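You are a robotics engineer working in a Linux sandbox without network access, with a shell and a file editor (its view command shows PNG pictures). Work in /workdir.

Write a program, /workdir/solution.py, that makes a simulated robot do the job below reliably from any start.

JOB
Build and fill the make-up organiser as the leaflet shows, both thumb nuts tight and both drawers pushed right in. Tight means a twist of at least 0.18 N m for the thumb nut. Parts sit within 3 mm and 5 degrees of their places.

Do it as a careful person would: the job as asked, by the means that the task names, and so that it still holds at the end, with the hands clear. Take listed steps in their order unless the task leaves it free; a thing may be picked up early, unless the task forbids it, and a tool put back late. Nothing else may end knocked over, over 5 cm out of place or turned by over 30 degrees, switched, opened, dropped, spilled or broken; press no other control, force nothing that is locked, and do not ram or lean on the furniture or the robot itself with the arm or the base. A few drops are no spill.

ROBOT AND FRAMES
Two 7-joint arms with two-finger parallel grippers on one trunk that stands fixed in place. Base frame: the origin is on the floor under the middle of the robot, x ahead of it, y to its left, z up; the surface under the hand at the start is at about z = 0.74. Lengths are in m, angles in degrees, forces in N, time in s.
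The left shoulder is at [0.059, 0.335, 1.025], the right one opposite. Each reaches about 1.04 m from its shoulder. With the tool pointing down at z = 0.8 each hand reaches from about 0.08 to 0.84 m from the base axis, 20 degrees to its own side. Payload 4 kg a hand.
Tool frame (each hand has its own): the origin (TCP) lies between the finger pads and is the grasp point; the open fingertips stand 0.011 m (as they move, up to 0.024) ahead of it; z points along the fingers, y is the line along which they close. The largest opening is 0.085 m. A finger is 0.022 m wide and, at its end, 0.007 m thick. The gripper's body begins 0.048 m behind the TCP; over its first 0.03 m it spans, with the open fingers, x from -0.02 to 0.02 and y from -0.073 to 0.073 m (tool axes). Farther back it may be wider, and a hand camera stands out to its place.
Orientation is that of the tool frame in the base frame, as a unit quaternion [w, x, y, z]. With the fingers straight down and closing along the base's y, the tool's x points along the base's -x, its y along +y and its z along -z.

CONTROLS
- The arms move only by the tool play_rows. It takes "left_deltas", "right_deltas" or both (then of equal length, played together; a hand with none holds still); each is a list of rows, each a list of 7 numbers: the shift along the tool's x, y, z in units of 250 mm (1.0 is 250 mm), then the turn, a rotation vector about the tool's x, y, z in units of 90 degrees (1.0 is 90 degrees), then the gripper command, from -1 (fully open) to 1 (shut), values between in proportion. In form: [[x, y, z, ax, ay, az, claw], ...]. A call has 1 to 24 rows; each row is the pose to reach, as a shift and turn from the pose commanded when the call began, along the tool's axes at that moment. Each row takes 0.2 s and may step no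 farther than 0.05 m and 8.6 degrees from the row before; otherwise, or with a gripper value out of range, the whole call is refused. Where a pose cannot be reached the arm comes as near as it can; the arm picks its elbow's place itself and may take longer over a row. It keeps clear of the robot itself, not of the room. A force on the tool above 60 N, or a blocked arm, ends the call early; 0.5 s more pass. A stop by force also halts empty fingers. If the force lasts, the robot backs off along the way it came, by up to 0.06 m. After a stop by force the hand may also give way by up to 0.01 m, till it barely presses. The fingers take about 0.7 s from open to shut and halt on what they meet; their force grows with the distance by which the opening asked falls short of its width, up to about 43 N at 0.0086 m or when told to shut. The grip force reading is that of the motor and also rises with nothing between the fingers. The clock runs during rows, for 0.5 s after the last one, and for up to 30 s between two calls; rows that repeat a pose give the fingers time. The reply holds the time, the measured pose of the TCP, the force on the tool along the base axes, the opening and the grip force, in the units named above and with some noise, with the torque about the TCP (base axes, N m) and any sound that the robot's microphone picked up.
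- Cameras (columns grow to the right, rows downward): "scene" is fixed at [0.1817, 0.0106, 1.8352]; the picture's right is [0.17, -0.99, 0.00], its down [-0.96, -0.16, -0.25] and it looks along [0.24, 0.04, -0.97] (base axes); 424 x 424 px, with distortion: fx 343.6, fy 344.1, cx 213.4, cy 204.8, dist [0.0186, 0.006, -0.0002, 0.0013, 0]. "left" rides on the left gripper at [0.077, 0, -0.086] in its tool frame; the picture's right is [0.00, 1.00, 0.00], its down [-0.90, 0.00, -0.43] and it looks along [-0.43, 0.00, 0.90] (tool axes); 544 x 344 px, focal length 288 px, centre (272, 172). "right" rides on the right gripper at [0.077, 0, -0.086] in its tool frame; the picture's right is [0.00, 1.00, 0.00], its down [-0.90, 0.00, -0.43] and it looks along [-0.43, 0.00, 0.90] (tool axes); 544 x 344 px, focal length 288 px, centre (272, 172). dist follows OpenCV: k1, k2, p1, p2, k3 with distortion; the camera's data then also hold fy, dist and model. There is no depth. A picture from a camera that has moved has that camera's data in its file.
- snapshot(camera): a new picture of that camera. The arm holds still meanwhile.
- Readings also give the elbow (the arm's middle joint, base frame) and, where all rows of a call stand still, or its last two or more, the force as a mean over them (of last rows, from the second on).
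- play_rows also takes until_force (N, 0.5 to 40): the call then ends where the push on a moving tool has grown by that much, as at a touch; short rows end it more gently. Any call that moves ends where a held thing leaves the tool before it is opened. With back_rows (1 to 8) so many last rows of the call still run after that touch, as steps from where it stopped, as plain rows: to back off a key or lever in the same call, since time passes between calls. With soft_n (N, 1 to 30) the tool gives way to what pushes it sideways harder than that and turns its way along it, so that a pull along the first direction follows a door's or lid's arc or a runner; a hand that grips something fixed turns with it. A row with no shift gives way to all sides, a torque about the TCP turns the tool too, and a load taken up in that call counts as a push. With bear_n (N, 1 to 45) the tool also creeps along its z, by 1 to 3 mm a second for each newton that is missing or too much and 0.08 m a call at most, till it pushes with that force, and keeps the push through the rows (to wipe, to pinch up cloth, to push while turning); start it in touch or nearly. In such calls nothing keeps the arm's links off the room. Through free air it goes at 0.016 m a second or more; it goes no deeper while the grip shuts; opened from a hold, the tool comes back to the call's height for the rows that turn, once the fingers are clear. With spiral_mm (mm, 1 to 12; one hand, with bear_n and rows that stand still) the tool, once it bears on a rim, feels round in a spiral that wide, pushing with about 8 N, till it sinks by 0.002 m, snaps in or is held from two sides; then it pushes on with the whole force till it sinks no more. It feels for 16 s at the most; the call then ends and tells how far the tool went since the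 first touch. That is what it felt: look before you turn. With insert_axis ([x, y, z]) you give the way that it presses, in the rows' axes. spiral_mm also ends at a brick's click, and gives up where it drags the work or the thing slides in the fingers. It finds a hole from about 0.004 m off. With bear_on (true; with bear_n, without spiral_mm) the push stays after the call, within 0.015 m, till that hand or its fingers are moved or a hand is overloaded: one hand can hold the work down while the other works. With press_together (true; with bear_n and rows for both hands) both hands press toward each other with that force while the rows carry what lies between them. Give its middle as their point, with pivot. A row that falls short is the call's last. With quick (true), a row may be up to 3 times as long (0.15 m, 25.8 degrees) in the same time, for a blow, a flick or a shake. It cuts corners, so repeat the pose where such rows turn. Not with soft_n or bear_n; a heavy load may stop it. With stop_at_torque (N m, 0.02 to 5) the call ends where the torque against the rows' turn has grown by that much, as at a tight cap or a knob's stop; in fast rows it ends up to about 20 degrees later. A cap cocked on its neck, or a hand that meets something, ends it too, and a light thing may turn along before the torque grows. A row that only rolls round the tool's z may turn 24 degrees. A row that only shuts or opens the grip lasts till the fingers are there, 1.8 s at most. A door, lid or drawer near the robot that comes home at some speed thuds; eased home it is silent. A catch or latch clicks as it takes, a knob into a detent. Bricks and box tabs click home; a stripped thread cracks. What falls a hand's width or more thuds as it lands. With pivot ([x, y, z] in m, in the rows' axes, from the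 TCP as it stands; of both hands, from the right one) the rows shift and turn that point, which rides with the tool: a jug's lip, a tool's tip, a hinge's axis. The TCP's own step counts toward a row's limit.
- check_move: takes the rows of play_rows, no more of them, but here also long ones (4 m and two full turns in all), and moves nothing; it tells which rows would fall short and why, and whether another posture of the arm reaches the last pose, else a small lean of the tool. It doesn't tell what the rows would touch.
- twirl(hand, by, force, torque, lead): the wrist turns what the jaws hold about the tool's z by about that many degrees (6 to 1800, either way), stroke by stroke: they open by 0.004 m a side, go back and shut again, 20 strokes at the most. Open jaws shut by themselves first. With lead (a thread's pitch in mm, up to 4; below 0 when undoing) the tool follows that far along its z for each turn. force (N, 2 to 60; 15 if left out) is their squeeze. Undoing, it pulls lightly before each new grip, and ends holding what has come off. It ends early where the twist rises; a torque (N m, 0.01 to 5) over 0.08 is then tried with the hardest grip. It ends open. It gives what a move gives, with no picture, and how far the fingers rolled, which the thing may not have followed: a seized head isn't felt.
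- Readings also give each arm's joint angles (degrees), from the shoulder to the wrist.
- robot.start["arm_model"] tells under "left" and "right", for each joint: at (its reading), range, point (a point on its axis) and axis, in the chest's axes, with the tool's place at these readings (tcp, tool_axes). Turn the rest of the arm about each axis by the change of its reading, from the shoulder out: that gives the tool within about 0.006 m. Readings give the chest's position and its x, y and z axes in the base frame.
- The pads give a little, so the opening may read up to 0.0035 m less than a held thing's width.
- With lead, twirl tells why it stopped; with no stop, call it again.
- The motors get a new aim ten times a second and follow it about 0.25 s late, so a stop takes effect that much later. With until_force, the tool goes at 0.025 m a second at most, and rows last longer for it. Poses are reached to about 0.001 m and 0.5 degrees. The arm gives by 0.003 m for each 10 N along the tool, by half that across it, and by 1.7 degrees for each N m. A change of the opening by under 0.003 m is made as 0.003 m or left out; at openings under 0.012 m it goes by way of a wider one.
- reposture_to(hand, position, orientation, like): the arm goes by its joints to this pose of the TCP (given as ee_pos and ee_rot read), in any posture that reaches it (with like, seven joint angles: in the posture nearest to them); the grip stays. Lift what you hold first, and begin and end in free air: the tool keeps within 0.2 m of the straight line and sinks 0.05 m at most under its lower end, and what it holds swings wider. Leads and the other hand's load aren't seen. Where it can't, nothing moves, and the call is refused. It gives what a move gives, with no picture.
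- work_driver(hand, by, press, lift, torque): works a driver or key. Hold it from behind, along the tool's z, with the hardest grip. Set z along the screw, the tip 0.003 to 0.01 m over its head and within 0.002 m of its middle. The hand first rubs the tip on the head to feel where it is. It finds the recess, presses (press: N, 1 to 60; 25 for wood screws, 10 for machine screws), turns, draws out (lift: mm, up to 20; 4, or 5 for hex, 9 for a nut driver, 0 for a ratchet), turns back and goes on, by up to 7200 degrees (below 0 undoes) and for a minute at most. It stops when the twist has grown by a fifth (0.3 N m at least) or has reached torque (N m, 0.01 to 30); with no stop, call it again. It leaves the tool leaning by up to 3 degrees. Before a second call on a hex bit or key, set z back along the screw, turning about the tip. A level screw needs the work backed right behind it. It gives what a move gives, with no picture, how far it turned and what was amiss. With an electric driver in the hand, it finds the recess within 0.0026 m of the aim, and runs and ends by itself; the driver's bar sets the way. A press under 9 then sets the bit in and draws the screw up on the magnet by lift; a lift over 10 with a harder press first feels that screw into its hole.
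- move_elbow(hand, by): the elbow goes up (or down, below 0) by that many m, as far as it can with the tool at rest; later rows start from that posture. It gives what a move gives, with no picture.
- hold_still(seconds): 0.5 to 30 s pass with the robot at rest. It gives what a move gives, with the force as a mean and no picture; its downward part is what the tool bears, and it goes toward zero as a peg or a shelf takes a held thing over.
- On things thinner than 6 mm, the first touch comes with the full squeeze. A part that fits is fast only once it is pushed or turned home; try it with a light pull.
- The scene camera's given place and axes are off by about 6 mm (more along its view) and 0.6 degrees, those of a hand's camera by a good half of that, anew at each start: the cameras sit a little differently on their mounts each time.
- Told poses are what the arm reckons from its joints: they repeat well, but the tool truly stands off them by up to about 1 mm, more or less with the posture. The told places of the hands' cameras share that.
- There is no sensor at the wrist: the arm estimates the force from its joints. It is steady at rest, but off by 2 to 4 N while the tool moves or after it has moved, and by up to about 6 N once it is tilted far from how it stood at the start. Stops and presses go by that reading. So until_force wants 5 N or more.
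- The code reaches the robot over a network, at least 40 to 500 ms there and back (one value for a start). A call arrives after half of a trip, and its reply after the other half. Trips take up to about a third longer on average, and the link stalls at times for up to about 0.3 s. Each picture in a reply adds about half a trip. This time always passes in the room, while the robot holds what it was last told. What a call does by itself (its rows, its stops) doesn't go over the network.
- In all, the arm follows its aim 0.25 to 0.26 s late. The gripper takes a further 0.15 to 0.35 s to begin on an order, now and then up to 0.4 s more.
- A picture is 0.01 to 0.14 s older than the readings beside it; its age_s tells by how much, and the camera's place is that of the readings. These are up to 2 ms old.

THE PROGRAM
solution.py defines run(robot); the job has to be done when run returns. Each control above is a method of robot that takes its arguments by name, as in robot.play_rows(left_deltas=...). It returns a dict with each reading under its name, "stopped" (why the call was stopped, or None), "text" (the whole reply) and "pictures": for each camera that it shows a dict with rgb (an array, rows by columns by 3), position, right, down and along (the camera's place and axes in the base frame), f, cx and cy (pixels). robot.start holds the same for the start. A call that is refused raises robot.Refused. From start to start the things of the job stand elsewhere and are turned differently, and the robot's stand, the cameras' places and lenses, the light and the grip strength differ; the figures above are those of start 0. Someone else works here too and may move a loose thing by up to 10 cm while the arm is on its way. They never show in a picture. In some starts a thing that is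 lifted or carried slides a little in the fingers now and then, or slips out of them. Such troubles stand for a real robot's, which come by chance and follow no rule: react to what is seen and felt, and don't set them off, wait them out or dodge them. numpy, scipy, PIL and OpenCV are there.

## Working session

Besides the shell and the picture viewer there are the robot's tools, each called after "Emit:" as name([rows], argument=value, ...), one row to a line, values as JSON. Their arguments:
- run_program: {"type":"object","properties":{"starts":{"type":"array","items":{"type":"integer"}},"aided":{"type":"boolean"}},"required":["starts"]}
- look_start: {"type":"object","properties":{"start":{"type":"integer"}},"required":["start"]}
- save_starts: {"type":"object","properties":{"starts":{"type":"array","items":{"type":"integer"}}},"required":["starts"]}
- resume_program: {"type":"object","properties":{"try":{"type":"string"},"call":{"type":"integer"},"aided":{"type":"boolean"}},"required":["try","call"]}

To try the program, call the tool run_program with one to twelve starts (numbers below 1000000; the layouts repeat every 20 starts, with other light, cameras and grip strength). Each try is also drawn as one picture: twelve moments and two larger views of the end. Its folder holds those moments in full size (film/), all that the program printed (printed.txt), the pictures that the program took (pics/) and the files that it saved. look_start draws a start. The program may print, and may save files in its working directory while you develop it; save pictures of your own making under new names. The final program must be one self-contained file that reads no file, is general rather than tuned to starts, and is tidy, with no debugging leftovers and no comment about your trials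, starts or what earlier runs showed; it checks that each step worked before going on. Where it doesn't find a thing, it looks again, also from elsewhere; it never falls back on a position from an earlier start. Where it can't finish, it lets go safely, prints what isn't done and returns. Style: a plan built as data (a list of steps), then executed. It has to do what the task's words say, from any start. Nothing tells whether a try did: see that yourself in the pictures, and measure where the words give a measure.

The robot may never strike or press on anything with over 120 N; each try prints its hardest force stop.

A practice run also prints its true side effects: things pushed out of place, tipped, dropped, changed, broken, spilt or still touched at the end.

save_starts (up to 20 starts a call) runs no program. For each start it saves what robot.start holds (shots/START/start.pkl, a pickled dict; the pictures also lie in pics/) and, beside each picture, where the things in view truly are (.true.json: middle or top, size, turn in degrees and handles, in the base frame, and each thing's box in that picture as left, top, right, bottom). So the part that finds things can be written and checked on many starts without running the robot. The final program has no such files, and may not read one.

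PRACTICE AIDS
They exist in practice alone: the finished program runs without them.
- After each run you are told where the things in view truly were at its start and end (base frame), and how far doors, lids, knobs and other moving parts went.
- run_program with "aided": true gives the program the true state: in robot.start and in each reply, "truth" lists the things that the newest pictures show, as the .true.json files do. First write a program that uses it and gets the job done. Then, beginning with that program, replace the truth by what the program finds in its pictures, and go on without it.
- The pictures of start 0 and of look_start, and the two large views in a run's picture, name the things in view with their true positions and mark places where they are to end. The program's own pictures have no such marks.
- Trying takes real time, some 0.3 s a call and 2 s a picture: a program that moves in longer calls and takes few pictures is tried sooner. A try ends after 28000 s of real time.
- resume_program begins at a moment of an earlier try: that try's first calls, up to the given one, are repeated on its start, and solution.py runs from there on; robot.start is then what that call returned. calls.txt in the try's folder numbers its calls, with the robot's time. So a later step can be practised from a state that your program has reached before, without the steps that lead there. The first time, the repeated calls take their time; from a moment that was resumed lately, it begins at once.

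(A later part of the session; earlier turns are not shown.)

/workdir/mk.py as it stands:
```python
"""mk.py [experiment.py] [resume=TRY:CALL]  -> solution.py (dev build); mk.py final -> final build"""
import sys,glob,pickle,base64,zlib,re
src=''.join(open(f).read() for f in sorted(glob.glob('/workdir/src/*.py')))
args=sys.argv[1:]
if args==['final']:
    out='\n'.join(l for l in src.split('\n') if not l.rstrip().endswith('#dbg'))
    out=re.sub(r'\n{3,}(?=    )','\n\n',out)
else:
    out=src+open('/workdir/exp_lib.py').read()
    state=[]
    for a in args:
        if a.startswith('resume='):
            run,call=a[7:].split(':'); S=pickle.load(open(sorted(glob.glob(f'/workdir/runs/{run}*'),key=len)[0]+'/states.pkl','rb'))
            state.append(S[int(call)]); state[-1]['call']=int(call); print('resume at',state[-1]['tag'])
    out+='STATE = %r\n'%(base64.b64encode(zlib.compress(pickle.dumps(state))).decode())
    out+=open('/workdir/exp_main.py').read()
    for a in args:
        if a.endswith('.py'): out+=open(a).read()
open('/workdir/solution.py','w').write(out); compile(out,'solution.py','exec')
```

View /workdir/tmp/m.png

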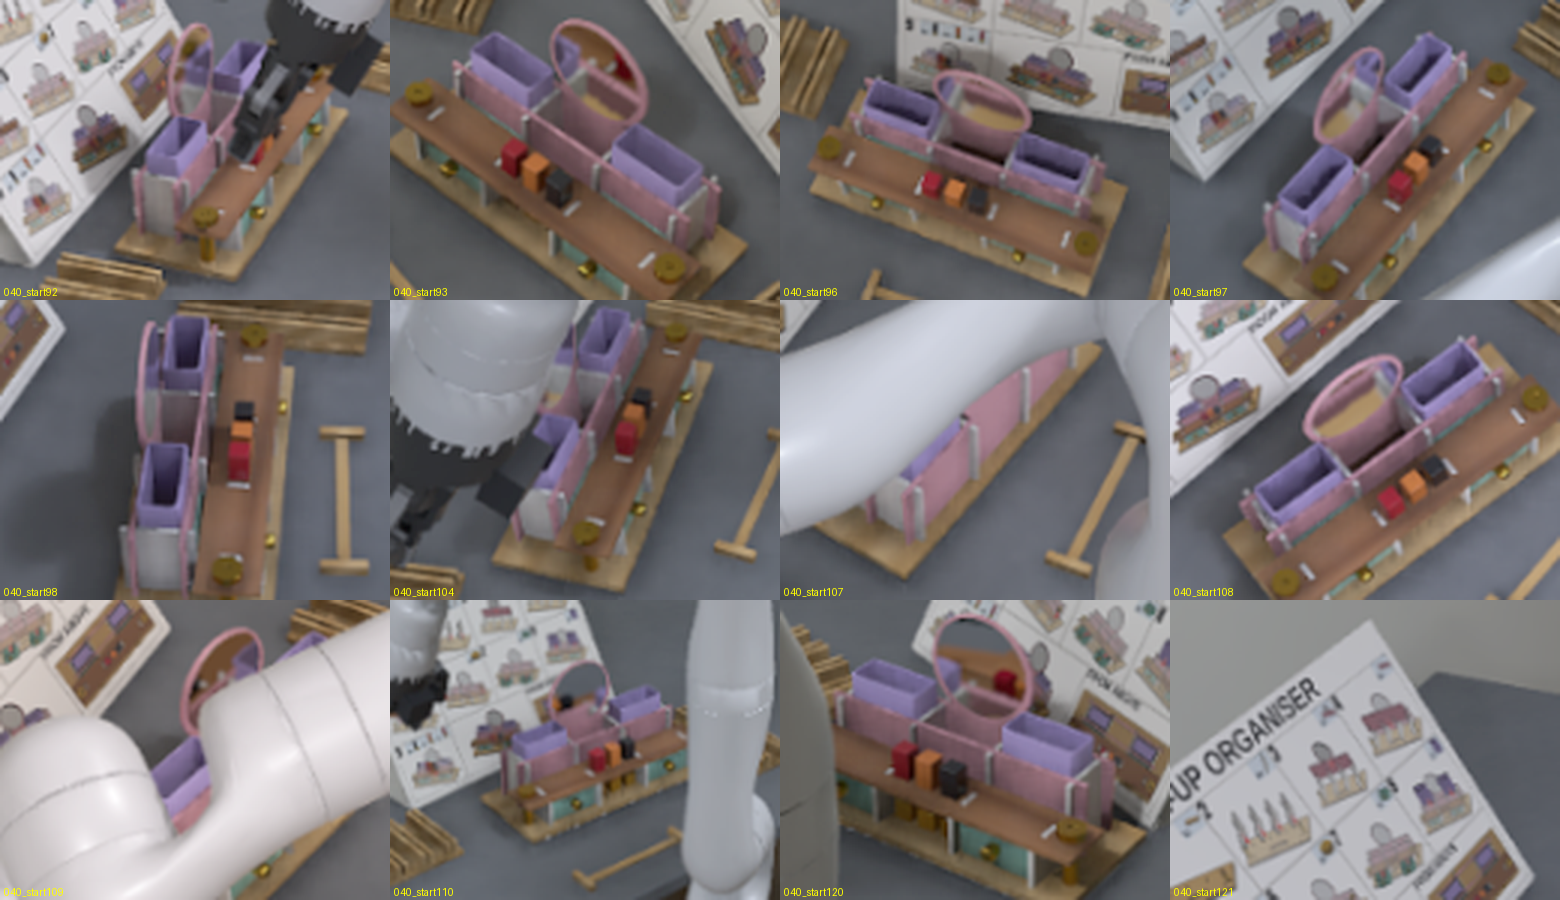

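```bash
cd /workdir; cat ends2.py; grep -n "inspect\|trouble\|checkpoint\|refind\|   base" runs/040_start98/log.txt | sed 's/  */ /g' | cut -c1-120 | sed -n '1,75p' | grep -v " base 0.[89]\| base 1.0"
```

```text
"""ends2.py RUN_startN...: the last pictures the program took"""
import sys,glob,re
from PIL import Image,ImageDraw
n=4; W,H=408,258
ds=sum((sorted(glob.glob(f'/workdir/runs/{r}')) for r in sys.argv[1:]),[])
S=Image.new('RGB',(W*n,H*len(ds)))
for i,d in enumerate(ds):
    ps=sorted(glob.glob(d+'/pics/*.png'),key=lambda p:int(re.findall(r'\d+',p.split('/')[-1])[0]))
    for j,p in enumerate(ps[-n:]):
        im=Image.open(p).convert('RGB').resize((W,H),Image.LANCZOS); ImageDraw.Draw(im).text((4,H-14),d.split('/')[-1]+' '+p.split('/')[-1],fill='yellow'); S.paste(im,(W*j,H*i))
S.save('/workdir/tmp/m.png')
25:76| base pine [567.06 32.29 755.88 -0.02 0. -92.67]
46:76| == checkpoint wall 1 clock 179.9 real 241
51:88| == checkpoint held wall 1 clock 207.6 real 254
59:100| == checkpoint let go wall 1 clock 228.7 real 267
61:103| inspect wall 1 0.93 0 [ 0.39 -0.06 0.11 0.18 -0.06 0.37]
62:103| == checkpoint wall 2 clock 229.9 real 269
67:114| == checkpoint held wall 2 clock 245.1 real 277
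69:120| inspect wall 1 0.88 0.88 [ 0.15 0.23 0.58 -0.05 0.3 0.18]
76:130| == checkpoint let go wall 2 clock 272.8 real 299
78:133| inspect wall 2 0.92 0 [ 0.03 0.51 -0.06 0.17 0.12 -0.05]
79:133| == checkpoint wall 3 clock 274.2 real 301
85:144| == checkpoint held wall 3 clock 289.7 real 309
87:150| inspect wall 1 0.96 0 [-0.45 -0.12 0.11 0.18 0.28 0.18]
88:150| inspect wall 2 0.9 0 [ 0. -0.03 0.13 -0.09 0.12 0.09]
97:160| == checkpoint let go wall 3 clock 321.4 real 332
99:163| inspect wall 3 0.95 0 [ 0.51 0. 0.09 0.14 -0.38 0.15]
100:163| == checkpoint wall 4 clock 322.7 real 334
105:174| == checkpoint held wall 4 clock 338.2 real 340
107:181| inspect wall 2 0.91 0 [-0.19 -0.07 0.01 0.02 0.33 0. ]
108:181| inspect wall 3 0.86 0.86 [ 0.26 0.71 0.32 0.46 -0.02 -0.4 ]
115:191| == checkpoint let go wall 4 clock 366.8 real 358
117:194| inspect wall 4 0.97 0 [ 0.14 -0.43 0.08 0.3 -0.48 -0.23]
118:194| == checkpoint mirror panel clock 367.9 real 359
124:208| == checkpoint held mirror panel clock 393.4 real 376
126:215| inspect wall 1 0.99 0 [-0.15 -0.05 -0.02 0.05 0.1 0.12]
127:215| inspect wall 2 0.63 0.95 [-0.56 -0.23 0.61 1.02 -5.77 -0. ]
129:217| !! trouble wall 2 doesn't stand as it was put
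130:217| == checkpoint trouble clock 413.1 real 390
134:236| refind wall [568.13 75.4 755.78 0.06 0.13 -92.57] moved [-0.35 -1.14 0.08 -1.02 5.71 0.11]
142:257| == checkpoint held wall 2 clock 501.9 real 449
143:263| base 0.75 [-0.99 -0.89 0.25 0.05 -0.22 -0. ]
144:263| inspect wall 1 0.89 0 [-0.13 -0.15 0.08 -0.11 0.24 0.25]
145:263| inspect wall 3 0.47 0.96 [ 0.12 -0.04 -0.58 -0.03 -5.13 -0.11]
147:264| !! trouble wall 3 doesn't stand as it was put
148:264| == checkpoint trouble clock 514.0 real 459
152:284| refind wall [566.27 -10.54 756.89 -4.06 -4.08 -92.66] moved [0.09 1.7 2.18 0.15 0.02 0.06]
153:284| == checkpoint held wall 2 clock 549.7 real 486
155:291| inspect wall 1 0.9 0 [-0.13 -0.08 0.1 -0.07 0.22 0.16]
156:291| inspect wall 4 0.94 0 [ 0.15 -0.52 0.09 -0.09 -0.06 -0.18]
163:301| == checkpoint let go wall 2 clock 581.2 real 506
165:304| inspect wall 2 0.94 0 [ 0.12 0.18 0.04 0.04 0.02 -0.12]
170:318| == checkpoint held wall 3 clock 609.3 real 519
172:324| inspect wall 1 0.96 0 [-0.49 -0.05 0.26 0.17 -0.32 0.25]
173:324| inspect wall 4 0.96 0 [ 0.07 0.06 0.08 0.03 -0.13 -0.1 ]
174:324| inspect wall 2 0.93 0 [-0.03 0.42 0.19 0.01 0.2 -0. ]
181:334| == checkpoint let go wall 3 clock 630.3 real 532
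183:337| inspect wall 3 0.95 0 [ 0.17 -0.26 0.1 0.28 -0.08 0.12]
188:349| == checkpoint held mirror panel clock 651.3 real 543
190:355| inspect wall 1 0.98 0 [-0.1 -0.13 -0.04 0.19 0.29 0.21]
191:355| inspect wall 4 0.95 0 [ 0.08 -0.07 0. 0.17 -0.17 0. ]
```

```bash
cd /workdir; python ends2.py 040_start107 040_start109 040_start121; for d in runs/040_*; do echo "$(basename $d) $(grep -c 'twirl' $d/calls.log) twirls, $(grep 'twirl' $d/calls.log | grep -c 'torque asked') at torque; pushed: $(grep pushed $d/log.txt | sed -e 's/.*pushed *\[ *//' | awk '{printf "%s ", $2}')"; done; grep twirl runs/040_start92/calls.log | grep 'torque asked' | sed 's/.*\] //' | cut -c1-400
```

```text
040_start104 8 twirls, 2 at torque; pushed: -0.06 0.13 
040_start107 8 twirls, 2 at torque; pushed: 1.12 1.2 
040_start108 8 twirls, 2 at torque; pushed: 0.36 0.32 
040_start109 8 twirls, 2 at torque; pushed: 1.71 1.3 
040_start110 8 twirls, 2 at torque; pushed: 0.57 0.52 
040_start120 9 twirls, 2 at torque; pushed: 0.47 0.94 
040_start121 8 twirls, 2 at torque; pushed: 1.2 0.9 
040_start92 8 twirls, 2 at torque; pushed: 0.37 1.24 
040_start93 8 twirls, 2 at torque; pushed: 1.23 0.69 
040_start96 8 twirls, 2 at torque; pushed: 0.18 0.43 
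040_start97 8 twirls, 2 at torque; pushed: 0.52 0.46 
040_start98 8 twirls, 2 at torque; pushed: 0.87 0.96 
the twist at the wrist rose to the torque asked for ['fingers rolled: 11.0', 'strokes: 2', 'stopped: the twist at the wrist rose to the torque asked for']
the twist at the wrist rose to the torque asked for ['fingers rolled: 27.0', 'strokes: 2', 'stopped: the twist at the wrist rose to the torque asked for']
```

View /workdir/tmp/m.png

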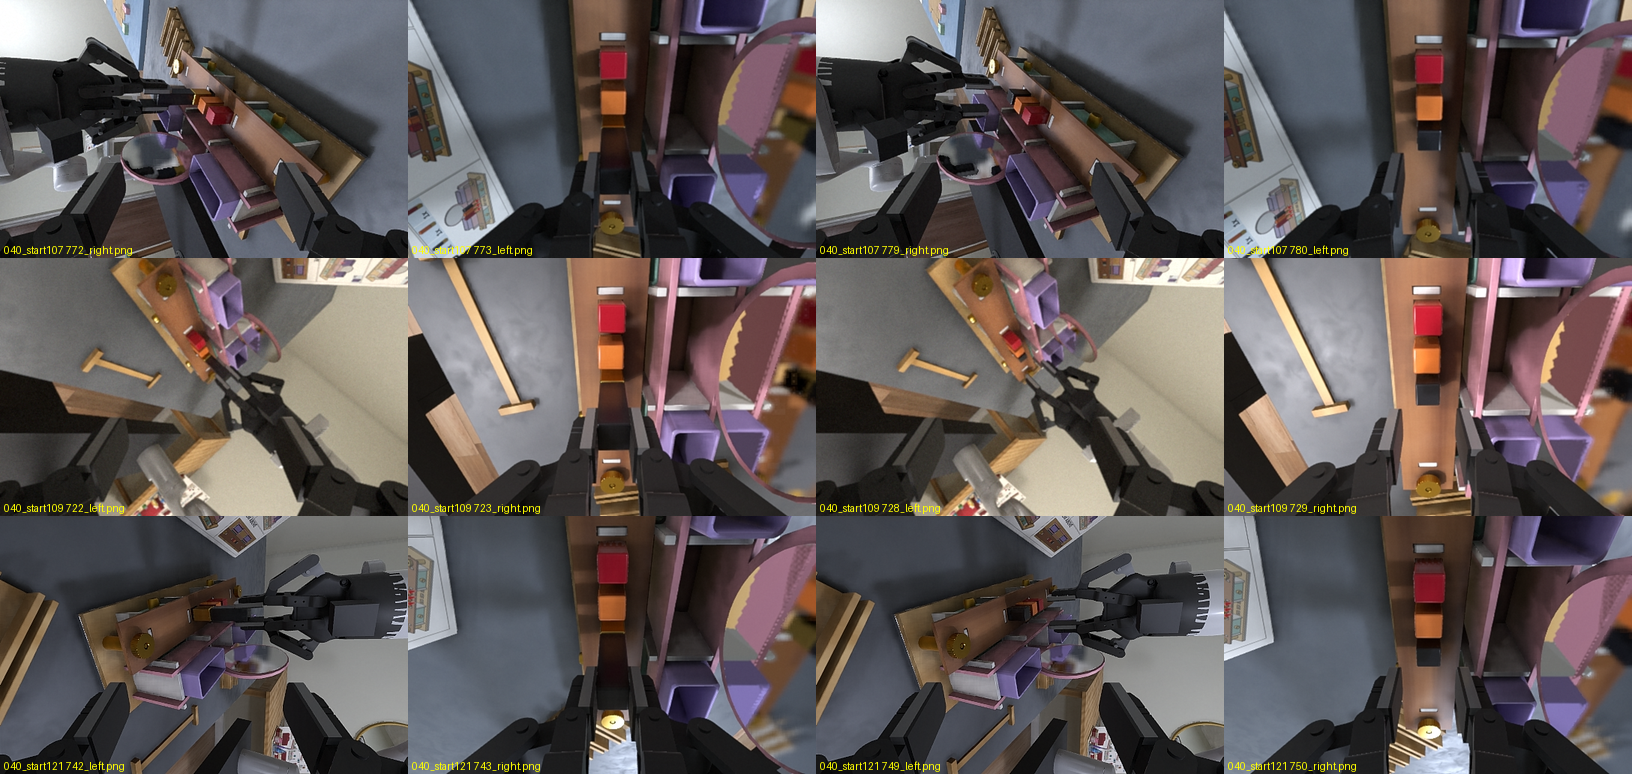

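```bash
cd /workdir; python mk.py final && python lint.py; awk 'length>130' solution.py | wc -l; grep -n "dbg\|log(\|checkpoint\|open(\|pickle" solution.py | head; wc -l solution.py; cp solution.py tmp/final_041.py; cp -r src tmp/src_041; diff tmp/final_034.py solution.py
```

```text
UNDEFINED x top 0
UNDEFINED yaw top 0
UNDEFINED y top 0
UNDEFINED kind top 0
0
1227:            tones = [np.log(sample(view.smooth, view.project(points[shown])).sum(1) + 30) for points in (rim, inside)]
2863 solution.py
1144,1147c1144,1151
<     """A penalty for a pose that reaches into the table or into one of the others, or that touches none of them."""
<     bodies = [(TABLE_TOP, shift(z=TABLE))] + [(other.shape, other.placed()) for other in others]
<     gap = min(separation(thing.shape, thing.pose[None], *body)[0] for body in bodies)
<     return np.clip(50 * abs(gap) - 0.15, 0, 0.3)
---
>     """A penalty for a pose that reaches into the table or into one of the others, or that touches none of them.
> 
>     The table may end just before the nearest of the others.
>     """
>     nearest = min(separation(thing.shape, thing.pose[None], other.shape, other.placed())[0] for other in others)
>     gaps = [min(nearest, separation(thing.shape, thing.pose[None], TABLE_TOP, shift(edge, 0, TABLE))[0])
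>             for edge in (0, min(other.placed()[0, 3] for other in others))]
>     return np.clip(50 * np.abs(gaps).min() - 0.15, 0, 0.3)
1173c1177,1178
<             thing.holder, thing.pose = None, pose
---
>             flipped = thing.kind == "deck" and pose[2, 2] < 0
>             thing.holder, thing.pose = None, pose @ at(0, 0, 2 * SHEET) @ turn("y", 180) if flipped else pose
1406c1411,1412
<         return [*(Pinch(y, 57, 68, 0, range(-50, 51, 10), [((end, 0, 2.5), 9), ((end, 0, 2.5), 5)]) for end in (-160, 160)),
---
>         return [*(Pinch(y, 57, 68, 0, end * np.arange(15, 36, 5), [((157 * end, 0, 2.5), 7)]) for end in (-1, 1)),
>                 *(Pinch(y, 57, 68, 2, range(-50, 51, 10), [((end, 0, 2.5), 9), ((end, 0, 2.5), 5)]) for end in (-159, 159)),
1890c1896,1899
<         """Take a hand to a pose if there is a free way, planning anew where the arm falls short."""
---
>         """Take a hand to a pose if there is a free way, planning anew where the arm falls short.
> 
>         The deck is held by one end, so it is carried at half speed.
>         """
1897a1907,1909
>             if self.load(hand) and self.load(hand).kind == "deck":
>                 rows = np.array([pose for last, row in zip([arm.aimed(), *rows], rows)
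>                                  for pose in (last @ from_vector(to_vector(inv(last) @ row) / 2), row)])
2348c2360
< EFFORT = 60
---
> EFFORT = 100
```

Emit:
run_program(starts=[113,114,117,123,125,126,131,135,139,142,144,150])

```text
start 113: the program ran to its end; ended at 1700 s after 664 calls; force stops 0; side effects: none; picture: runs/041_start113/film.png
truly, at the start (base frame, m): organiser base middle [0.517, 0.116, 0.777], turned -83.0 degrees; stepped wall panel middle [0.57, 0.494, 0.789], turned -58.0 degrees; stepped wall panel middle [0.593, 0.458, 0.789], turned -58.0 degrees; stepped wall panel middle [0.615, 0.423, 0.789], turned -58.0 degrees; stepped wall panel middle [0.638, 0.387, 0.789], turned -58.0 degrees; slotted divider middle [0.5, -0.103, 0.785], turned -180.0 degrees; mirror panel middle [0.5, -0.147, 0.837], turned -180.0 degrees; deck board middle [0.345, 0.131, 0.753], turned -93.0 degrees; small drawer middle [0.35, 0.422, 0.759], turned -9.0 degrees; brush cup middle [0.544, -0.263, 0.789], turned 126.0 degrees; small drawer middle [0.433, 0.615, 0.759], turned -120.0 degrees; brush cup middle [0.54, -0.394, 0.789], turned -93.0 degrees; lipstick middle [0.408, -0.338, 0.781], turned -73.0 degrees; lipstick middle [0.439, -0.212, 0.781], turned -101.0 degrees; lipstick middle [0.442, -0.297, 0.781], turned -62.0 degrees; thumb nut middle [0.321, -0.155, 0.746], turned 128.0 degrees
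truly, at the end (base frame, m): organiser base middle [0.517, 0.116, 0.777], turned -83.0 degrees; stepped wall panel middle [0.502, 0.244, 0.79], turned -83.0 degrees; stepped wall panel middle [0.513, 0.159, 0.79], turned -83.0 degrees; stepped wall panel middle [0.523, 0.074, 0.79], turned -83.0 degrees; stepped wall panel middle [0.534, -0.012, 0.79], turned -83.0 degrees; slotted divider middle [0.525, 0.117, 0.794], turned 97.0 degrees; mirror panel middle [0.568, 0.123, 0.845], turned -83.0 degrees; deck board middle [0.486, 0.112, 0.799], turned -83.0 degrees; small drawer middle [0.497, 0.027, 0.775], turned -83.0 degrees; brush cup middle [0.557, 0.035, 0.805], turned 97.0 degrees; small drawer middle [0.476, 0.198, 0.775], turned -83.0 degrees; brush cup middle [0.536, 0.205, 0.805], turned -83.0 degrees; lipstick middle [0.483, 0.139, 0.789], turned 7.0 degrees; lipstick middle [0.485, 0.113, 0.789], turned -83.0 degrees; lipstick middle [0.489, 0.085, 0.789], turned 7.0 degrees; thumb nut middle [0.467, 0.263, 0.808], turned 140.0 degrees

start 114: the program ran to its end; ended at 2008 s after 911 calls; force stops 0; side effects: none; picture: runs/041_start114/film.png
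truly, at the start (base frame, m): organiser base middle [0.582, 0.089, 0.777], turned -89.0 degrees; stepped wall panel middle [0.642, 0.489, 0.789], turned -106.0 degrees; stepped wall panel middle [0.63, 0.448, 0.789], turned -106.0 degrees; stepped wall panel middle [0.619, 0.408, 0.789], turned -106.0 degrees; stepped wall panel middle [0.607, 0.368, 0.789], turned -106.0 degrees; slotted divider middle [0.557, -0.14, 0.785], turned 176.0 degrees; mirror panel middle [0.554, -0.184, 0.837], turned 176.0 degrees; deck board middle [0.413, 0.083, 0.753], turned -87.0 degrees; small drawer middle [0.464, 0.391, 0.759], turned 22.0 degrees; brush cup middle [0.544, -0.349, 0.789], turned 72.0 degrees; small drawer middle [0.417, 0.523, 0.759], turned 46.0 degrees; brush cup middle [0.827, -0.123, 0.789], turned 19.0 degrees; lipstick middle [0.452, -0.261, 0.781], turned -113.0 degrees; lipstick middle [0.577, -0.254, 0.781], turned -118.0 degrees; lipstick middle [0.621, -0.354, 0.781], turned -83.0 degrees; thumb nut middle [0.623, -0.257, 0.746], turned 125.0 degrees
truly, at the end (base frame, m): organiser base middle [0.582, 0.089, 0.777], turned -89.0 degrees; stepped wall panel middle [0.58, 0.218, 0.79], turned -89.0 degrees; stepped wall panel middle [0.582, 0.132, 0.79], turned -89.0 degrees; stepped wall panel middle [0.584, 0.046, 0.79], turned -89.0 degrees; stepped wall panel middle [0.586, -0.04, 0.79], turned -89.0 degrees; slotted divider middle [0.59, 0.09, 0.793], turned 91.0 degrees; mirror panel middle [0.634, 0.09, 0.845], turned -89.0 degrees; deck board middle [0.551, 0.088, 0.799], turned -89.0 degrees; small drawer middle [0.552, 0.002, 0.775], turned -89.0 degrees; brush cup middle [0.61, 0.177, 0.805], turned 91.0 degrees; small drawer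 middle [0.549, 0.175, 0.775], turned -89.0 degrees; brush cup middle [0.614, 0.004, 0.805], turned 91.0 degrees; lipstick middle [0.55, 0.115, 0.789], turned -89.0 degrees; lipstick middle [0.55, 0.089, 0.789], turned -89.0 degrees; lipstick middle [0.552, 0.061, 0.789], turned 1.0 degrees; thumb nut middle [0.548, 0.24, 0.808], turned 60.0 degrees

start 117: the program ran to its end; ended at 1432 s after 683 calls; force stops 0; side effects: none; picture: runs/041_start117/film.png
truly, at the start (base frame, m): organiser base middle [0.461, 0.042, 0.777], turned -93.0 degrees; stepped wall panel middle [0.487, 0.439, 0.789], turned -73.0 degrees; stepped wall panel middle [0.499, 0.399, 0.789], turned -73.0 degrees; stepped wall panel middle [0.511, 0.359, 0.789], turned -73.0 degrees; stepped wall panel middle [0.524, 0.318, 0.789], turned -73.0 degrees; slotted divider middle [0.349, -0.194, 0.785], turned 173.0 degrees; mirror panel middle [0.343, -0.238, 0.837], turned 173.0 degrees; deck board middle [0.25, 0.036, 0.753], turned -92.0 degrees; small drawer middle [0.284, 0.3, 0.759], turned 101.0 degrees; brush cup middle [0.389, -0.549, 0.789], turned -3.0 degrees; small drawer middle [0.332, 0.429, 0.759], turned -102.0 degrees; brush cup middle [0.556, -0.438, 0.789], turned -73.0 degrees; lipstick middle [0.465, -0.427, 0.781], turned -122.0 degrees; lipstick middle [0.267, -0.304, 0.781], turned -58.0 degrees; lipstick middle [0.4, -0.325, 0.781], turned -74.0 degrees; thumb nut middle [0.271, -0.379, 0.746], turned 180.0 degrees
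truly, at the end (base frame, m): organiser base middle [0.461, 0.042, 0.777], turned -93.0 degrees; stepped wall panel middle [0.469, 0.171, 0.79], turned -93.0 degrees; stepped wall panel middle [0.465, 0.085, 0.79], turned -93.0 degrees; stepped wall panel middle [0.46, -0.001, 0.79], turned -93.0 degrees; stepped wall panel middle [0.455, -0.087, 0.79], turned -93.0 degrees; slotted divider middle [0.469, 0.042, 0.794], turned 87.0 degrees; mirror panel middle [0.513, 0.039, 0.845], turned -93.0 degrees; deck board middle [0.43, 0.044, 0.799], turned -93.0 degrees; small drawer middle [0.425, -0.041, 0.775], turned -93.0 degrees; brush cup middle [0.496, 0.126, 0.805], turned 87.0 degrees; small drawer middle [0.435, 0.129, 0.775], turned -93.0 degrees; brush cup middle [0.486, -0.046, 0.805], turned -93.0 degrees; lipstick middle [0.432, 0.071, 0.789], turned -3.0 degrees; lipstick middle [0.43, 0.044, 0.789], turned -3.0 degrees; lipstick middle [0.428, 0.017, 0.789], turned -3.0 degrees; thumb nut middle [0.421, -0.108, 0.808], turned 157.0 degrees

start 123: the program ran to its end; ended at 1590 s after 703 calls; force stops 0; side effects: none; picture: runs/041_start123/film.png
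truly, at the start (base frame, m): organiser base middle [0.594, -0.019, 0.777], turned -104.0 degrees; stepped wall panel middle [0.591, 0.342, 0.789], turned -72.0 degrees; stepped wall panel middle [0.604, 0.302, 0.789], turned -72.0 degrees; stepped wall panel middle [0.617, 0.262, 0.789], turned -72.0 degrees; stepped wall panel middle [0.63, 0.222, 0.789], turned -72.0 degrees; slotted divider middle [0.57, -0.256, 0.785], turned -180.0 degrees; mirror panel middle [0.57, -0.3, 0.837], turned -180.0 degrees; deck board middle [0.381, -0.064, 0.753], turned -92.0 degrees; small drawer middle [0.462, 0.319, 0.759], turned -110.0 degrees; brush cup middle [0.402, -0.458, 0.789], turned -68.0 degrees; brush cup middle [0.616, -0.385, 0.789], turned -137.0 degrees; lipstick middle [0.421, -0.363, 0.781], turned -58.0 degrees; lipstick middle [0.538, -0.394, 0.781], turned -70.0 degrees; lipstick middle [0.489, -0.362, 0.781], turned -96.0 degrees; thumb nut middle [0.367, -0.324, 0.746], turned -106.0 degrees; thumb nut middle [0.627, -0.479, 0.746], turned 78.0 degrees
truly, at the end (base frame, m): organiser base middle [0.594, -0.019, 0.777], turned -104.0 degrees; stepped wall panel middle [0.627, 0.106, 0.79], turned -104.0 degrees; stepped wall panel middle [0.606, 0.022, 0.79], turned -104.0 degrees; stepped wall panel middle [0.585, -0.061, 0.79], turned -104.0 degrees; stepped wall panel middle [0.563, -0.145, 0.79], turned -104.0 degrees; slotted divider middle [0.602, -0.021, 0.793], turned 76.0 degrees; mirror panel middle [0.645, -0.032, 0.845], turned -104.0 degrees; deck board middle [0.564, -0.012, 0.799], turned -104.0 degrees; small drawer middle [0.543, -0.095, 0.775], turned -104.0 degrees; brush cup middle [0.602, -0.11, 0.805], turned -104.0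 degrees; small drawer middle [0.585, 0.071, 0.775], turned -104.0 degrees; brush cup middle [0.646, 0.057, 0.805], turned -104.0 degrees; lipstick middle [0.571, 0.015, 0.789], turned -14.0 degrees; lipstick middle [0.564, -0.012, 0.789], turned -14.0 degrees; lipstick middle [0.558, -0.038, 0.789], turned -104.0 degrees; thumb nut middle [0.527, -0.159, 0.808], turned -106.0 degrees

start 125: the program ran to its end; ended at 1675 s after 802 calls; force stops 0; side effects: none; picture: runs/041_start125/film.png
truly, at the start (base frame, m): organiser base middle [0.649, 0.168, 0.777], turned -68.0 degrees; stepped wall panel middle [0.622, 0.585, 0.789], turned -87.0 degrees; stepped wall panel middle [0.624, 0.543, 0.789], turned -87.0 degrees; stepped wall panel middle [0.626, 0.501, 0.789], turned -87.0 degrees; stepped wall panel middle [0.629, 0.459, 0.789], turned -87.0 degrees; slotted divider middle [0.659, -0.059, 0.785], turned 176.0 degrees; mirror panel middle [0.656, -0.103, 0.837], turned 176.0 degrees; deck board middle [0.45, 0.185, 0.753], turned -95.0 degrees; small drawer middle [0.504, 0.459, 0.759], turned -87.0 degrees; brush cup middle [0.721, -0.321, 0.789], turned 37.0 degrees; small drawer middle [0.473, 0.571, 0.759], turned -92.0 degrees; brush cup middle [0.817, -0.223, 0.789], turned 118.0 degrees; lipstick middle [0.428, -0.182, 0.781], turned -90.0 degrees; lipstick middle [0.669, -0.187, 0.781], turned -104.0 degrees; lipstick middle [0.521, -0.201, 0.781], turned -64.0 degrees; thumb nut middle [0.587, -0.193, 0.746], turned 49.0 degrees
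truly, at the end (base frame, m): organiser base middle [0.648, 0.168, 0.777], turned -69.0 degrees; stepped wall panel middle [0.603, 0.288, 0.79], turned -69.0 degrees; stepped wall panel middle [0.634, 0.208, 0.79], turned -69.0 degrees; stepped wall panel middle [0.665, 0.128, 0.79], turned -69.0 degrees; stepped wall panel middle [0.696, 0.048, 0.79], turned -68.0 degrees; slotted divider middle [0.656, 0.171, 0.794], turned 111.0 degrees; mirror panel middle [0.697, 0.187, 0.845], turned -69.0 degrees; deck board middle [0.62, 0.156, 0.799], turned -69.0 degrees; small drawer middle [0.651, 0.076, 0.775], turned -69.0 degrees; brush cup middle [0.646, 0.259, 0.805], turned 111.0 degrees; small drawer middle [0.589, 0.236, 0.775], turned -69.0 degrees; brush cup middle [0.707, 0.099, 0.805], turned 111.0 degrees; lipstick middle [0.61, 0.181, 0.789], turned -69.0 degrees; lipstick middle [0.62, 0.156, 0.789], turned -68.0 degrees; lipstick middle [0.629, 0.131, 0.789], turned -69.0 degrees; thumb nut middle [0.564, 0.298, 0.808], turned -168.0 degrees

start 126: the program ran to its end; ended at 1714 s after 813 calls; force stops 0; side effects: none; picture: runs/041_start126/film.png
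truly, at the start (base frame, m): organiser base middle [0.686, 0.127, 0.777], turned -82.0 degrees; stepped wall panel middle [0.652, 0.489, 0.789], turned -99.0 degrees; stepped wall panel middle [0.646, 0.447, 0.789], turned -99.0 degrees; stepped wall panel middle [0.639, 0.406, 0.789], turned -99.0 degrees; stepped wall panel middle [0.632, 0.365, 0.789], turned -99.0 degrees; slotted divider middle [0.644, -0.104, 0.785], turned 173.0 degrees; mirror panel middle [0.639, -0.147, 0.837], turned 173.0 degrees; deck board middle [0.516, 0.115, 0.753], turned -97.0 degrees; small drawer middle [0.51, 0.447, 0.759], turned -15.0 degrees; brush cup middle [0.505, -0.418, 0.789], turned -24.0 degrees; small drawer middle [0.59, 0.606, 0.759], turned -150.0 degrees; brush cup middle [0.771, -0.318, 0.789], turned -121.0 degrees; lipstick middle [0.513, -0.288, 0.781], turned -70.0 degrees; lipstick middle [0.591, -0.213, 0.781], turned -104.0 degrees; lipstick middle [0.613, -0.296, 0.781], turned -68.0 degrees; thumb nut middle [0.662, -0.23, 0.746], turned 114.0 degrees
truly, at the end (base frame, m): organiser base middle [0.686, 0.127, 0.777], turned -82.0 degrees; stepped wall panel middle [0.669, 0.255, 0.79], turned -82.0 degrees; stepped wall panel middle [0.681, 0.17, 0.79], turned -82.0 degrees; stepped wall panel middle [0.693, 0.085, 0.79], turned -82.0 degrees; stepped wall panel middle [0.705, -0.001, 0.79], turned -82.0 degrees; slotted divider middle [0.694, 0.128, 0.794], turned 98.0 degrees; mirror panel middle [0.738, 0.135, 0.845], turned -82.0 degrees; deck board middle [0.655, 0.122, 0.799], turned -82.0 degrees; small drawer middle [0.667, 0.037, 0.775], turned -82.0 degrees; brush cup middle [0.704, 0.217, 0.805], turned 98.0 degrees; small drawer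 middle [0.644, 0.208, 0.775], turned -82.0 degrees; brush cup middle [0.728, 0.046, 0.805], turned -82.0 degrees; lipstick middle [0.652, 0.149, 0.789], turned 8.0 degrees; lipstick middle [0.655, 0.123, 0.789], turned -82.0 degrees; lipstick middle [0.659, 0.096, 0.789], turned 8.0 degrees; thumb nut middle [0.676, -0.028, 0.808], turned 106.0 degrees

start 131: the program ran to its end; ended at 1609 s after 670 calls; force stops 0; side effects: none; picture: runs/041_start131/film.png
truly, at the start (base frame, m): organiser base middle [0.474, 0.161, 0.777], turned -95.0 degrees; stepped wall panel middle [0.497, 0.524, 0.789], turned -92.0 degrees; stepped wall panel middle [0.495, 0.482, 0.789], turned -92.0 degrees; stepped wall panel middle [0.494, 0.44, 0.789], turned -92.0 degrees; stepped wall panel middle [0.492, 0.398, 0.789], turned -92.0 degrees; slotted divider middle [0.473, -0.075, 0.785], turned -177.0 degrees; mirror panel middle [0.476, -0.118, 0.837], turned -177.0 degrees; deck board middle [0.297, 0.176, 0.753], turned -89.0 degrees; small drawer middle [0.336, 0.439, 0.759], turned 179.0 degrees; brush cup middle [0.637, -0.299, 0.789], turned 127.0 degrees; small drawer middle [0.515, 0.65, 0.759], turned 158.0 degrees; brush cup middle [0.73, -0.173, 0.789], turned 164.0 degrees; lipstick middle [0.349, -0.268, 0.781], turned -72.0 degrees; lipstick middle [0.377, -0.183, 0.781], turned -85.0 degrees; lipstick middle [0.423, -0.305, 0.781], turned -77.0 degrees; thumb nut middle [0.275, -0.045, 0.746], turned 130.0 degrees
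truly, at the end (base frame, m): organiser base middle [0.473, 0.161, 0.777], turned -95.0 degrees; stepped wall panel middle [0.487, 0.289, 0.79], turned -96.0 degrees; stepped wall panel middle [0.479, 0.204, 0.79], turned -96.0 degrees; stepped wall panel middle [0.471, 0.118, 0.79], turned -96.0 degrees; stepped wall panel middle [0.462, 0.032, 0.79], turned -96.0 degrees; slotted divider middle [0.482, 0.16, 0.794], turned -95.0 degrees; mirror panel middle [0.525, 0.156, 0.845], turned -96.0 degrees; deck board middle [0.443, 0.164, 0.799], turned -96.0 degrees; small drawer middle [0.435, 0.078, 0.775], turned -95.0 degrees; brush cup middle [0.513, 0.243, 0.805], turned 84.0 degrees; small drawer middle [0.451, 0.249, 0.775], turned -95.0 degrees; brush cup middle [0.496, 0.073, 0.805], turned -95.0 degrees; lipstick middle [0.446, 0.191, 0.789], turned -6.0 degrees; lipstick middle [0.442, 0.164, 0.789], turned -96.0 degrees; lipstick middle [0.44, 0.137, 0.789], turned -6.0 degrees; thumb nut middle [0.457, 0.315, 0.808], turned 151.0 degrees

start 135: the program ran to its end; ended at 1925 s after 790 calls; force stops 0; side effects: none; picture: runs/041_start135/film.png
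truly, at the start (base frame, m): organiser base middle [0.668, -0.038, 0.777], turned 85.0 degrees; stepped wall panel middle [0.701, 0.334, 0.789], turned -65.0 degrees; stepped wall panel middle [0.718, 0.296, 0.789], turned -65.0 degrees; stepped wall panel middle [0.736, 0.258, 0.789], turned -65.0 degrees; stepped wall panel middle [0.754, 0.22, 0.789], turned -65.0 degrees; slotted divider middle [0.601, -0.259, 0.785], turned -180.0 degrees; mirror panel middle [0.602, -0.303, 0.837], turned -180.0 degrees; deck board middle [0.451, -0.035, 0.753], turned -83.0 degrees; small drawer middle [0.531, 0.284, 0.759], turned -103.0 degrees; brush cup middle [0.561, -0.514, 0.789], turned 20.0 degrees; small drawer middle [0.474, 0.433, 0.759], turned -76.0 degrees; brush cup middle [0.837, -0.503, 0.789], turned 110.0 degrees; lipstick middle [0.433, -0.39, 0.781], turned -53.0 degrees; lipstick middle [0.503, -0.369, 0.781], turned -83.0 degrees; lipstick middle [0.464, -0.337, 0.781], turned -66.0 degrees; thumb nut middle [0.591, -0.386, 0.746], turned -24.0 degrees
truly, at the end (base frame, m): organiser base middle [0.668, -0.038, 0.777], turned 85.0 degrees; stepped wall panel middle [0.664, -0.081, 0.79], turned 85.0 degrees; stepped wall panel middle [0.67, 0.005, 0.79], turned 85.0 degrees; stepped wall panel middle [0.657, -0.166, 0.79], turned 85.0 degrees; stepped wall panel middle [0.677, 0.091, 0.79], turned 85.0 degrees; slotted divider middle [0.66, -0.037, 0.793], turned 85.0 degrees; mirror panel middle [0.616, -0.034, 0.845], turned 86.0 degrees; deck board middle [0.699, -0.04, 0.799], turned -95.0 degrees; brush cup middle [0.632, -0.121, 0.805], turned 86.0 degrees; small drawer middle [0.706, 0.046, 0.775], turned 85.0 degrees; brush cup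 middle [0.644, 0.05, 0.805], turned 86.0 degrees; lipstick middle [0.697, -0.067, 0.789], turned -5.0 degrees; lipstick middle [0.699, -0.04, 0.789], turned -95.0 degrees; lipstick middle [0.701, -0.013, 0.789], turned -95.0 degrees; thumb nut middle [0.687, -0.192, 0.808], turned -27.0 degrees; thumb nut middle [0.711, 0.111, 0.808], turned -139.0 degrees

start 139: the program ran to its end; ended at 1637 s after 674 calls; force stops 0; side effects: none; picture: runs/041_start139/film.png
truly, at the start (base frame, m): organiser base middle [0.614, 0.147, 0.777], turned -102.0 degrees; stepped wall panel middle [0.616, 0.503, 0.789], turned -69.0 degrees; stepped wall panel middle [0.631, 0.464, 0.789], turned -69.0 degrees; stepped wall panel middle [0.646, 0.425, 0.789], turned -69.0 degrees; stepped wall panel middle [0.661, 0.386, 0.789], turned -69.0 degrees; slotted divider middle [0.539, -0.109, 0.785], turned 177.0 degrees; mirror panel middle [0.537, -0.153, 0.837], turned 177.0 degrees; deck board middle [0.417, 0.101, 0.753], turned -94.0 degrees; small drawer middle [0.415, 0.358, 0.759], turned -9.0 degrees; brush cup middle [0.688, -0.263, 0.789], turned -118.0 degrees; small drawer middle [0.504, 0.503, 0.759], turned -88.0 degrees; brush cup middle [0.654, -0.361, 0.789], turned -139.0 degrees; lipstick middle [0.56, -0.274, 0.781], turned -66.0 degrees; lipstick middle [0.435, -0.218, 0.781], turned -61.0 degrees; lipstick middle [0.385, -0.215, 0.781], turned -104.0 degrees; thumb nut middle [0.362, -0.157, 0.746], turned 110.0 degrees
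truly, at the end (base frame, m): organiser base middle [0.614, 0.147, 0.777], turned -102.0 degrees; stepped wall panel middle [0.641, 0.273, 0.79], turned -102.0 degrees; stepped wall panel middle [0.624, 0.189, 0.79], turned -102.0 degrees; stepped wall panel middle [0.606, 0.104, 0.79], turned -102.0 degrees; stepped wall panel middle [0.589, 0.02, 0.79], turned -102.0 degrees; slotted divider middle [0.622, 0.145, 0.793], turned -102.0 degrees; mirror panel middle [0.665, 0.136, 0.845], turned -102.0 degrees; deck board middle [0.583, 0.153, 0.799], turned -102.0 degrees; small drawer middle [0.566, 0.069, 0.775], turned -102.0 degrees; brush cup middle [0.661, 0.225, 0.805], turned -101.0 degrees; small drawer middle [0.601, 0.237, 0.775], turned -102.0 degrees; brush cup middle [0.626, 0.057, 0.805], turned -102.0 degrees; lipstick middle [0.589, 0.179, 0.789], turned -12.0 degrees; lipstick middle [0.583, 0.153, 0.789], turned -12.0 degrees; lipstick middle [0.578, 0.127, 0.789], turned -102.0 degrees; thumb nut middle [0.614, 0.302, 0.808], turned 141.0 degrees

start 142: the program ran to its end; ended at 1492 s after 699 calls; force stops 0; side effects: none; picture: runs/041_start142/film.png
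truly, at the start (base frame, m): organiser base middle [0.532, 0.052, 0.777], turned -90.0 degrees; stepped wall panel middle [0.631, 0.476, 0.789], turned -81.0 degrees; stepped wall panel middle [0.637, 0.435, 0.789], turned -81.0 degrees; stepped wall panel middle [0.644, 0.393, 0.789], turned -81.0 degrees; stepped wall panel middle [0.65, 0.352, 0.789], turned -81.0 degrees; slotted divider middle [0.5, -0.153, 0.785], turned -180.0 degrees; mirror panel middle [0.5, -0.197, 0.837], turned -180.0 degrees; deck board middle [0.335, 0.126, 0.753], turned -89.0 degrees; small drawer middle [0.496, 0.343, 0.759], turned -49.0 degrees; brush cup middle [0.702, -0.27, 0.789], turned -32.0 degrees; small drawer middle [0.357, 0.433, 0.759], turned 150.0 degrees; brush cup middle [0.514, -0.288, 0.789], turned -27.0 degrees; lipstick middle [0.367, -0.343, 0.781], turned -64.0 degrees; lipstick middle [0.41, -0.241, 0.781], turned -86.0 degrees; lipstick middle [0.489, -0.359, 0.781], turned -86.0 degrees; thumb nut middle [0.343, -0.238, 0.746], turned -25.0 degrees
truly, at the end (base frame, m): organiser base middle [0.532, 0.052, 0.777], turned -90.0 degrees; stepped wall panel middle [0.534, 0.181, 0.79], turned -90.0 degrees; stepped wall panel middle [0.533, 0.095, 0.79], turned -90.0 degrees; stepped wall panel middle [0.533, 0.009, 0.79], turned -90.0 degrees; stepped wall panel middle [0.532, -0.077, 0.79], turned -90.0 degrees; slotted divider middle [0.54, 0.052, 0.794], turned 90.0 degrees; mirror panel middle [0.584, 0.052, 0.845], turned -90.0 degrees; deck board middle [0.501, 0.052, 0.799], turned 90.0 degrees; brush cup middle [0.562, -0.034, 0.805], turned -90.0 degrees; small drawer middle [0.501, -0.034, 0.775], turned -90.0 degrees; brush cup middle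 [0.563, 0.138, 0.805], turned -90.0 degrees; lipstick middle [0.501, 0.079, 0.789], turned 0.0 degrees; lipstick middle [0.501, 0.053, 0.789], turned -90.0 degrees; lipstick middle [0.501, 0.025, 0.789], turned 0.0 degrees; thumb nut middle [0.502, 0.204, 0.808], turned 2.0 degrees; thumb nut middle [0.5, -0.1, 0.808], turned -76.0 degrees

start 144: the program ran to its end; ended at 1970 s after 925 calls; force stops 0; side effects: none; picture: runs/041_start144/film.png
truly, at the start (base frame, m): organiser base middle [0.469, 0.204, 0.777], turned -83.0 degrees; stepped wall panel middle [0.561, 0.555, 0.789], turned -77.0 degrees; stepped wall panel middle [0.571, 0.514, 0.789], turned -77.0 degrees; stepped wall panel middle [0.58, 0.473, 0.789], turned -77.0 degrees; stepped wall panel middle [0.59, 0.433, 0.789], turned -77.0 degrees; slotted divider middle [0.436, -0.046, 0.785], turned -175.0 degrees; mirror panel middle [0.439, -0.09, 0.837], turned -175.0 degrees; deck board middle [0.298, 0.187, 0.753], turned -88.0 degrees; small drawer middle [0.319, 0.444, 0.759], turned -85.0 degrees; brush cup middle [0.454, -0.241, 0.789], turned -32.0 degrees; small drawer middle [0.337, 0.66, 0.759], turned 44.0 degrees; brush cup middle [0.576, -0.218, 0.789], turned -165.0 degrees; lipstick middle [0.231, -0.169, 0.781], turned -114.0 degrees; lipstick middle [0.376, -0.182, 0.781], turned -93.0 degrees; lipstick middle [0.329, -0.232, 0.781], turned -52.0 degrees; thumb nut middle [0.43, -0.149, 0.746], turned 4.0 degrees
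truly, at the end (base frame, m): organiser base middle [0.469, 0.204, 0.777], turned -83.0 degrees; stepped wall panel middle [0.588, -0.026, 0.781], turned 179.0 degrees; stepped wall panel middle [0.465, 0.247, 0.79], turned -83.0 degrees; stepped wall panel middle [0.441, 0.172, 0.758], turned -172.0 degrees; stepped wall panel middle [0.485, 0.08, 0.79], turned -83.0 degrees; slotted divider middle [0.437, -0.047, 0.785], turned -175.0 degrees; mirror panel middle [0.459, -0.089, 0.837], turned -175.0 degrees; deck board middle [0.298, 0.187, 0.753], turned -88.0 degrees; small drawer middle [0.319, 0.444, 0.759], turned -85.0 degrees; brush cup middle [0.454, -0.241, 0.789], turned -32.0 degrees; small drawer middle [0.337, 0.66, 0.759], turned 44.0 degrees; brush cup middle [0.576, -0.218, 0.789], turned -165.0 degrees; lipstick middle [0.231, -0.169, 0.781], turned -114.0 degrees; lipstick middle [0.376, -0.182, 0.781], turned -93.0 degrees; lipstick middle [0.329, -0.232, 0.781], turned -52.0 degrees; thumb nut middle [0.43, -0.149, 0.746], turned 4.0 degrees
Stopped: the fingers didn't close on the wall. Not done: wall 1, mirror panel, divider, deck, thumb nut 1, thumb nut 2, drawer 1, drawer 2, cup 1, cup 2, red lipstick, orange lipstick, black lipstick

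start 150: the program ran to its end; ended at 1437 s after 676 calls; force stops 0; side effects: none; picture: runs/041_start150/film.png
truly, at the start (base frame, m): organiser base middle [0.574, 0.107, 0.777], turned -93.0 degrees; stepped wall panel middle [0.621, 0.508, 0.789], turned -90.0 degrees; stepped wall panel middle [0.621, 0.466, 0.789], turned -90.0 degrees; stepped wall panel middle [0.621, 0.424, 0.789], turned -90.0 degrees; stepped wall panel middle [0.621, 0.382, 0.789], turned -90.0 degrees; slotted divider middle [0.545, -0.114, 0.785], turned -180.0 degrees; mirror panel middle [0.545, -0.158, 0.837], turned -180.0 degrees; deck board middle [0.397, 0.192, 0.753], turned -91.0 degrees; small drawer middle [0.496, 0.389, 0.759], turned -109.0 degrees; brush cup middle [0.423, -0.332, 0.789], turned 178.0 degrees; small drawer middle [0.61, 0.617, 0.759], turned -54.0 degrees; brush cup middle [0.566, -0.238, 0.789], turned 51.0 degrees; lipstick middle [0.509, -0.337, 0.781], turned -111.0 degrees; lipstick middle [0.369, -0.154, 0.781], turned -56.0 degrees; lipstick middle [0.572, -0.307, 0.781], turned -94.0 degrees; thumb nut middle [0.419, -0.229, 0.746], turned -75.0 degrees
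truly, at the end (base frame, m): organiser base middle [0.574, 0.106, 0.777], turned -93.0 degrees; stepped wall panel middle [0.582, 0.235, 0.79], turned -93.0 degrees; stepped wall panel middle [0.578, 0.15, 0.79], turned -93.0 degrees; stepped wall panel middle [0.573, 0.064, 0.79], turned -93.0 degrees; stepped wall panel middle [0.569, -0.022, 0.79], turned -93.0 degrees; slotted divider middle [0.583, 0.106, 0.793], turned -93.0 degrees; mirror panel middle [0.626, 0.104, 0.845], turned -93.0 degrees; deck board middle [0.543, 0.108, 0.799], turned -93.0 degrees; small drawer middle [0.539, 0.022, 0.775], turned -93.0 degrees; brush cup middle [0.6, 0.02, 0.805], turned -92.0 degrees; small drawer middle [0.548, 0.193, 0.775], turned -93.0 degrees; brush cup middle [0.609, 0.191, 0.805], turned 87.0 degrees; lipstick middle [0.545, 0.135, 0.789], turned -3.0 degrees; lipstick middle [0.543, 0.108, 0.789], turned -3.0 degrees; lipstick middle [0.542, 0.081, 0.789], turned -93.0 degrees; thumb nut middle [0.535, -0.044, 0.808], turned -83.0 degrees
```

View /workdir/runs/041_start144/film.png

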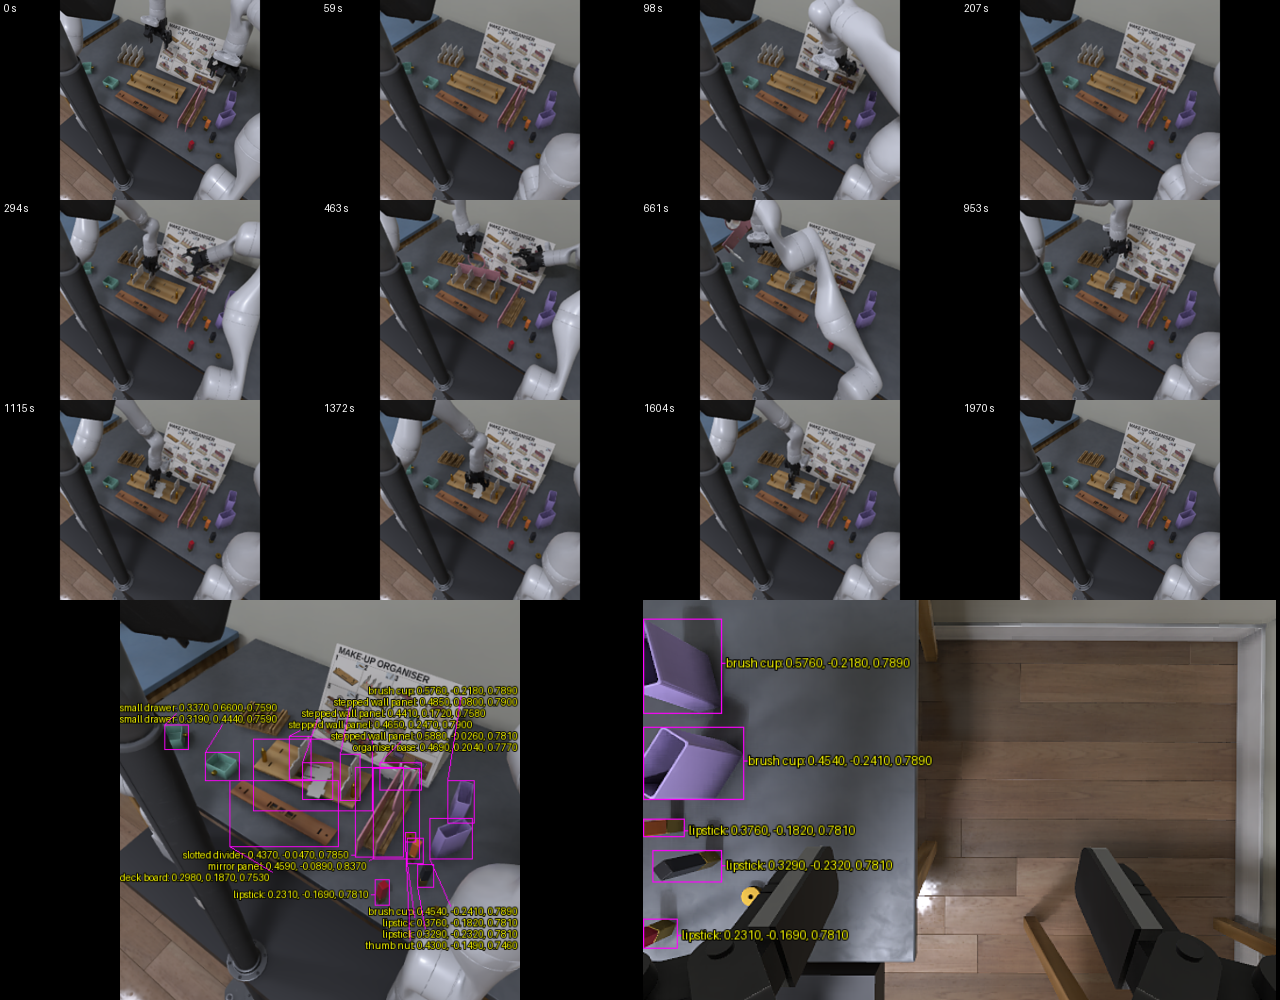

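```bash
cd /workdir; head -3 runs/041_start144/calls.txt | cut -c1-200; grep -c . runs/041_start144/calls.txt; cat pp.py; python mk.py
```

```text
1 4.4 s play_rows
2 10.2 s reposture_to
3 13.6 s play_rows
925
"""pp.py RUN_startN from to [cols] [scale]: program pictures in a range"""
import sys,glob,re
from PIL import Image,ImageDraw
d='/workdir/runs/'+sys.argv[1]; a,b=int(sys.argv[2]),int(sys.argv[3]); n=int(sys.argv[4]) if len(sys.argv)>4 else 4; s=float(sys.argv[5]) if len(sys.argv)>5 else .75
W,H=int(544*s),int(344*s)
num=lambda p:int(re.findall(r'\d+',p.split('/')[-1])[0])
ps=[p for p in sorted(glob.glob(d+'/pics/*.png'),key=num) if a<=num(p)<=b]
S=Image.new('RGB',(W*n,H*((len(ps)+n-1)//n)))
for j,p in enumerate(ps):
    im=Image.open(p).convert('RGB').resize((W,H),Image.LANCZOS); ImageDraw.Draw(im).text((4,H-14),p.split('/')[-1],fill='yellow'); S.paste(im,(W*(j%n),H*(j//n)))
S.save('/workdir/tmp/m.png')
```

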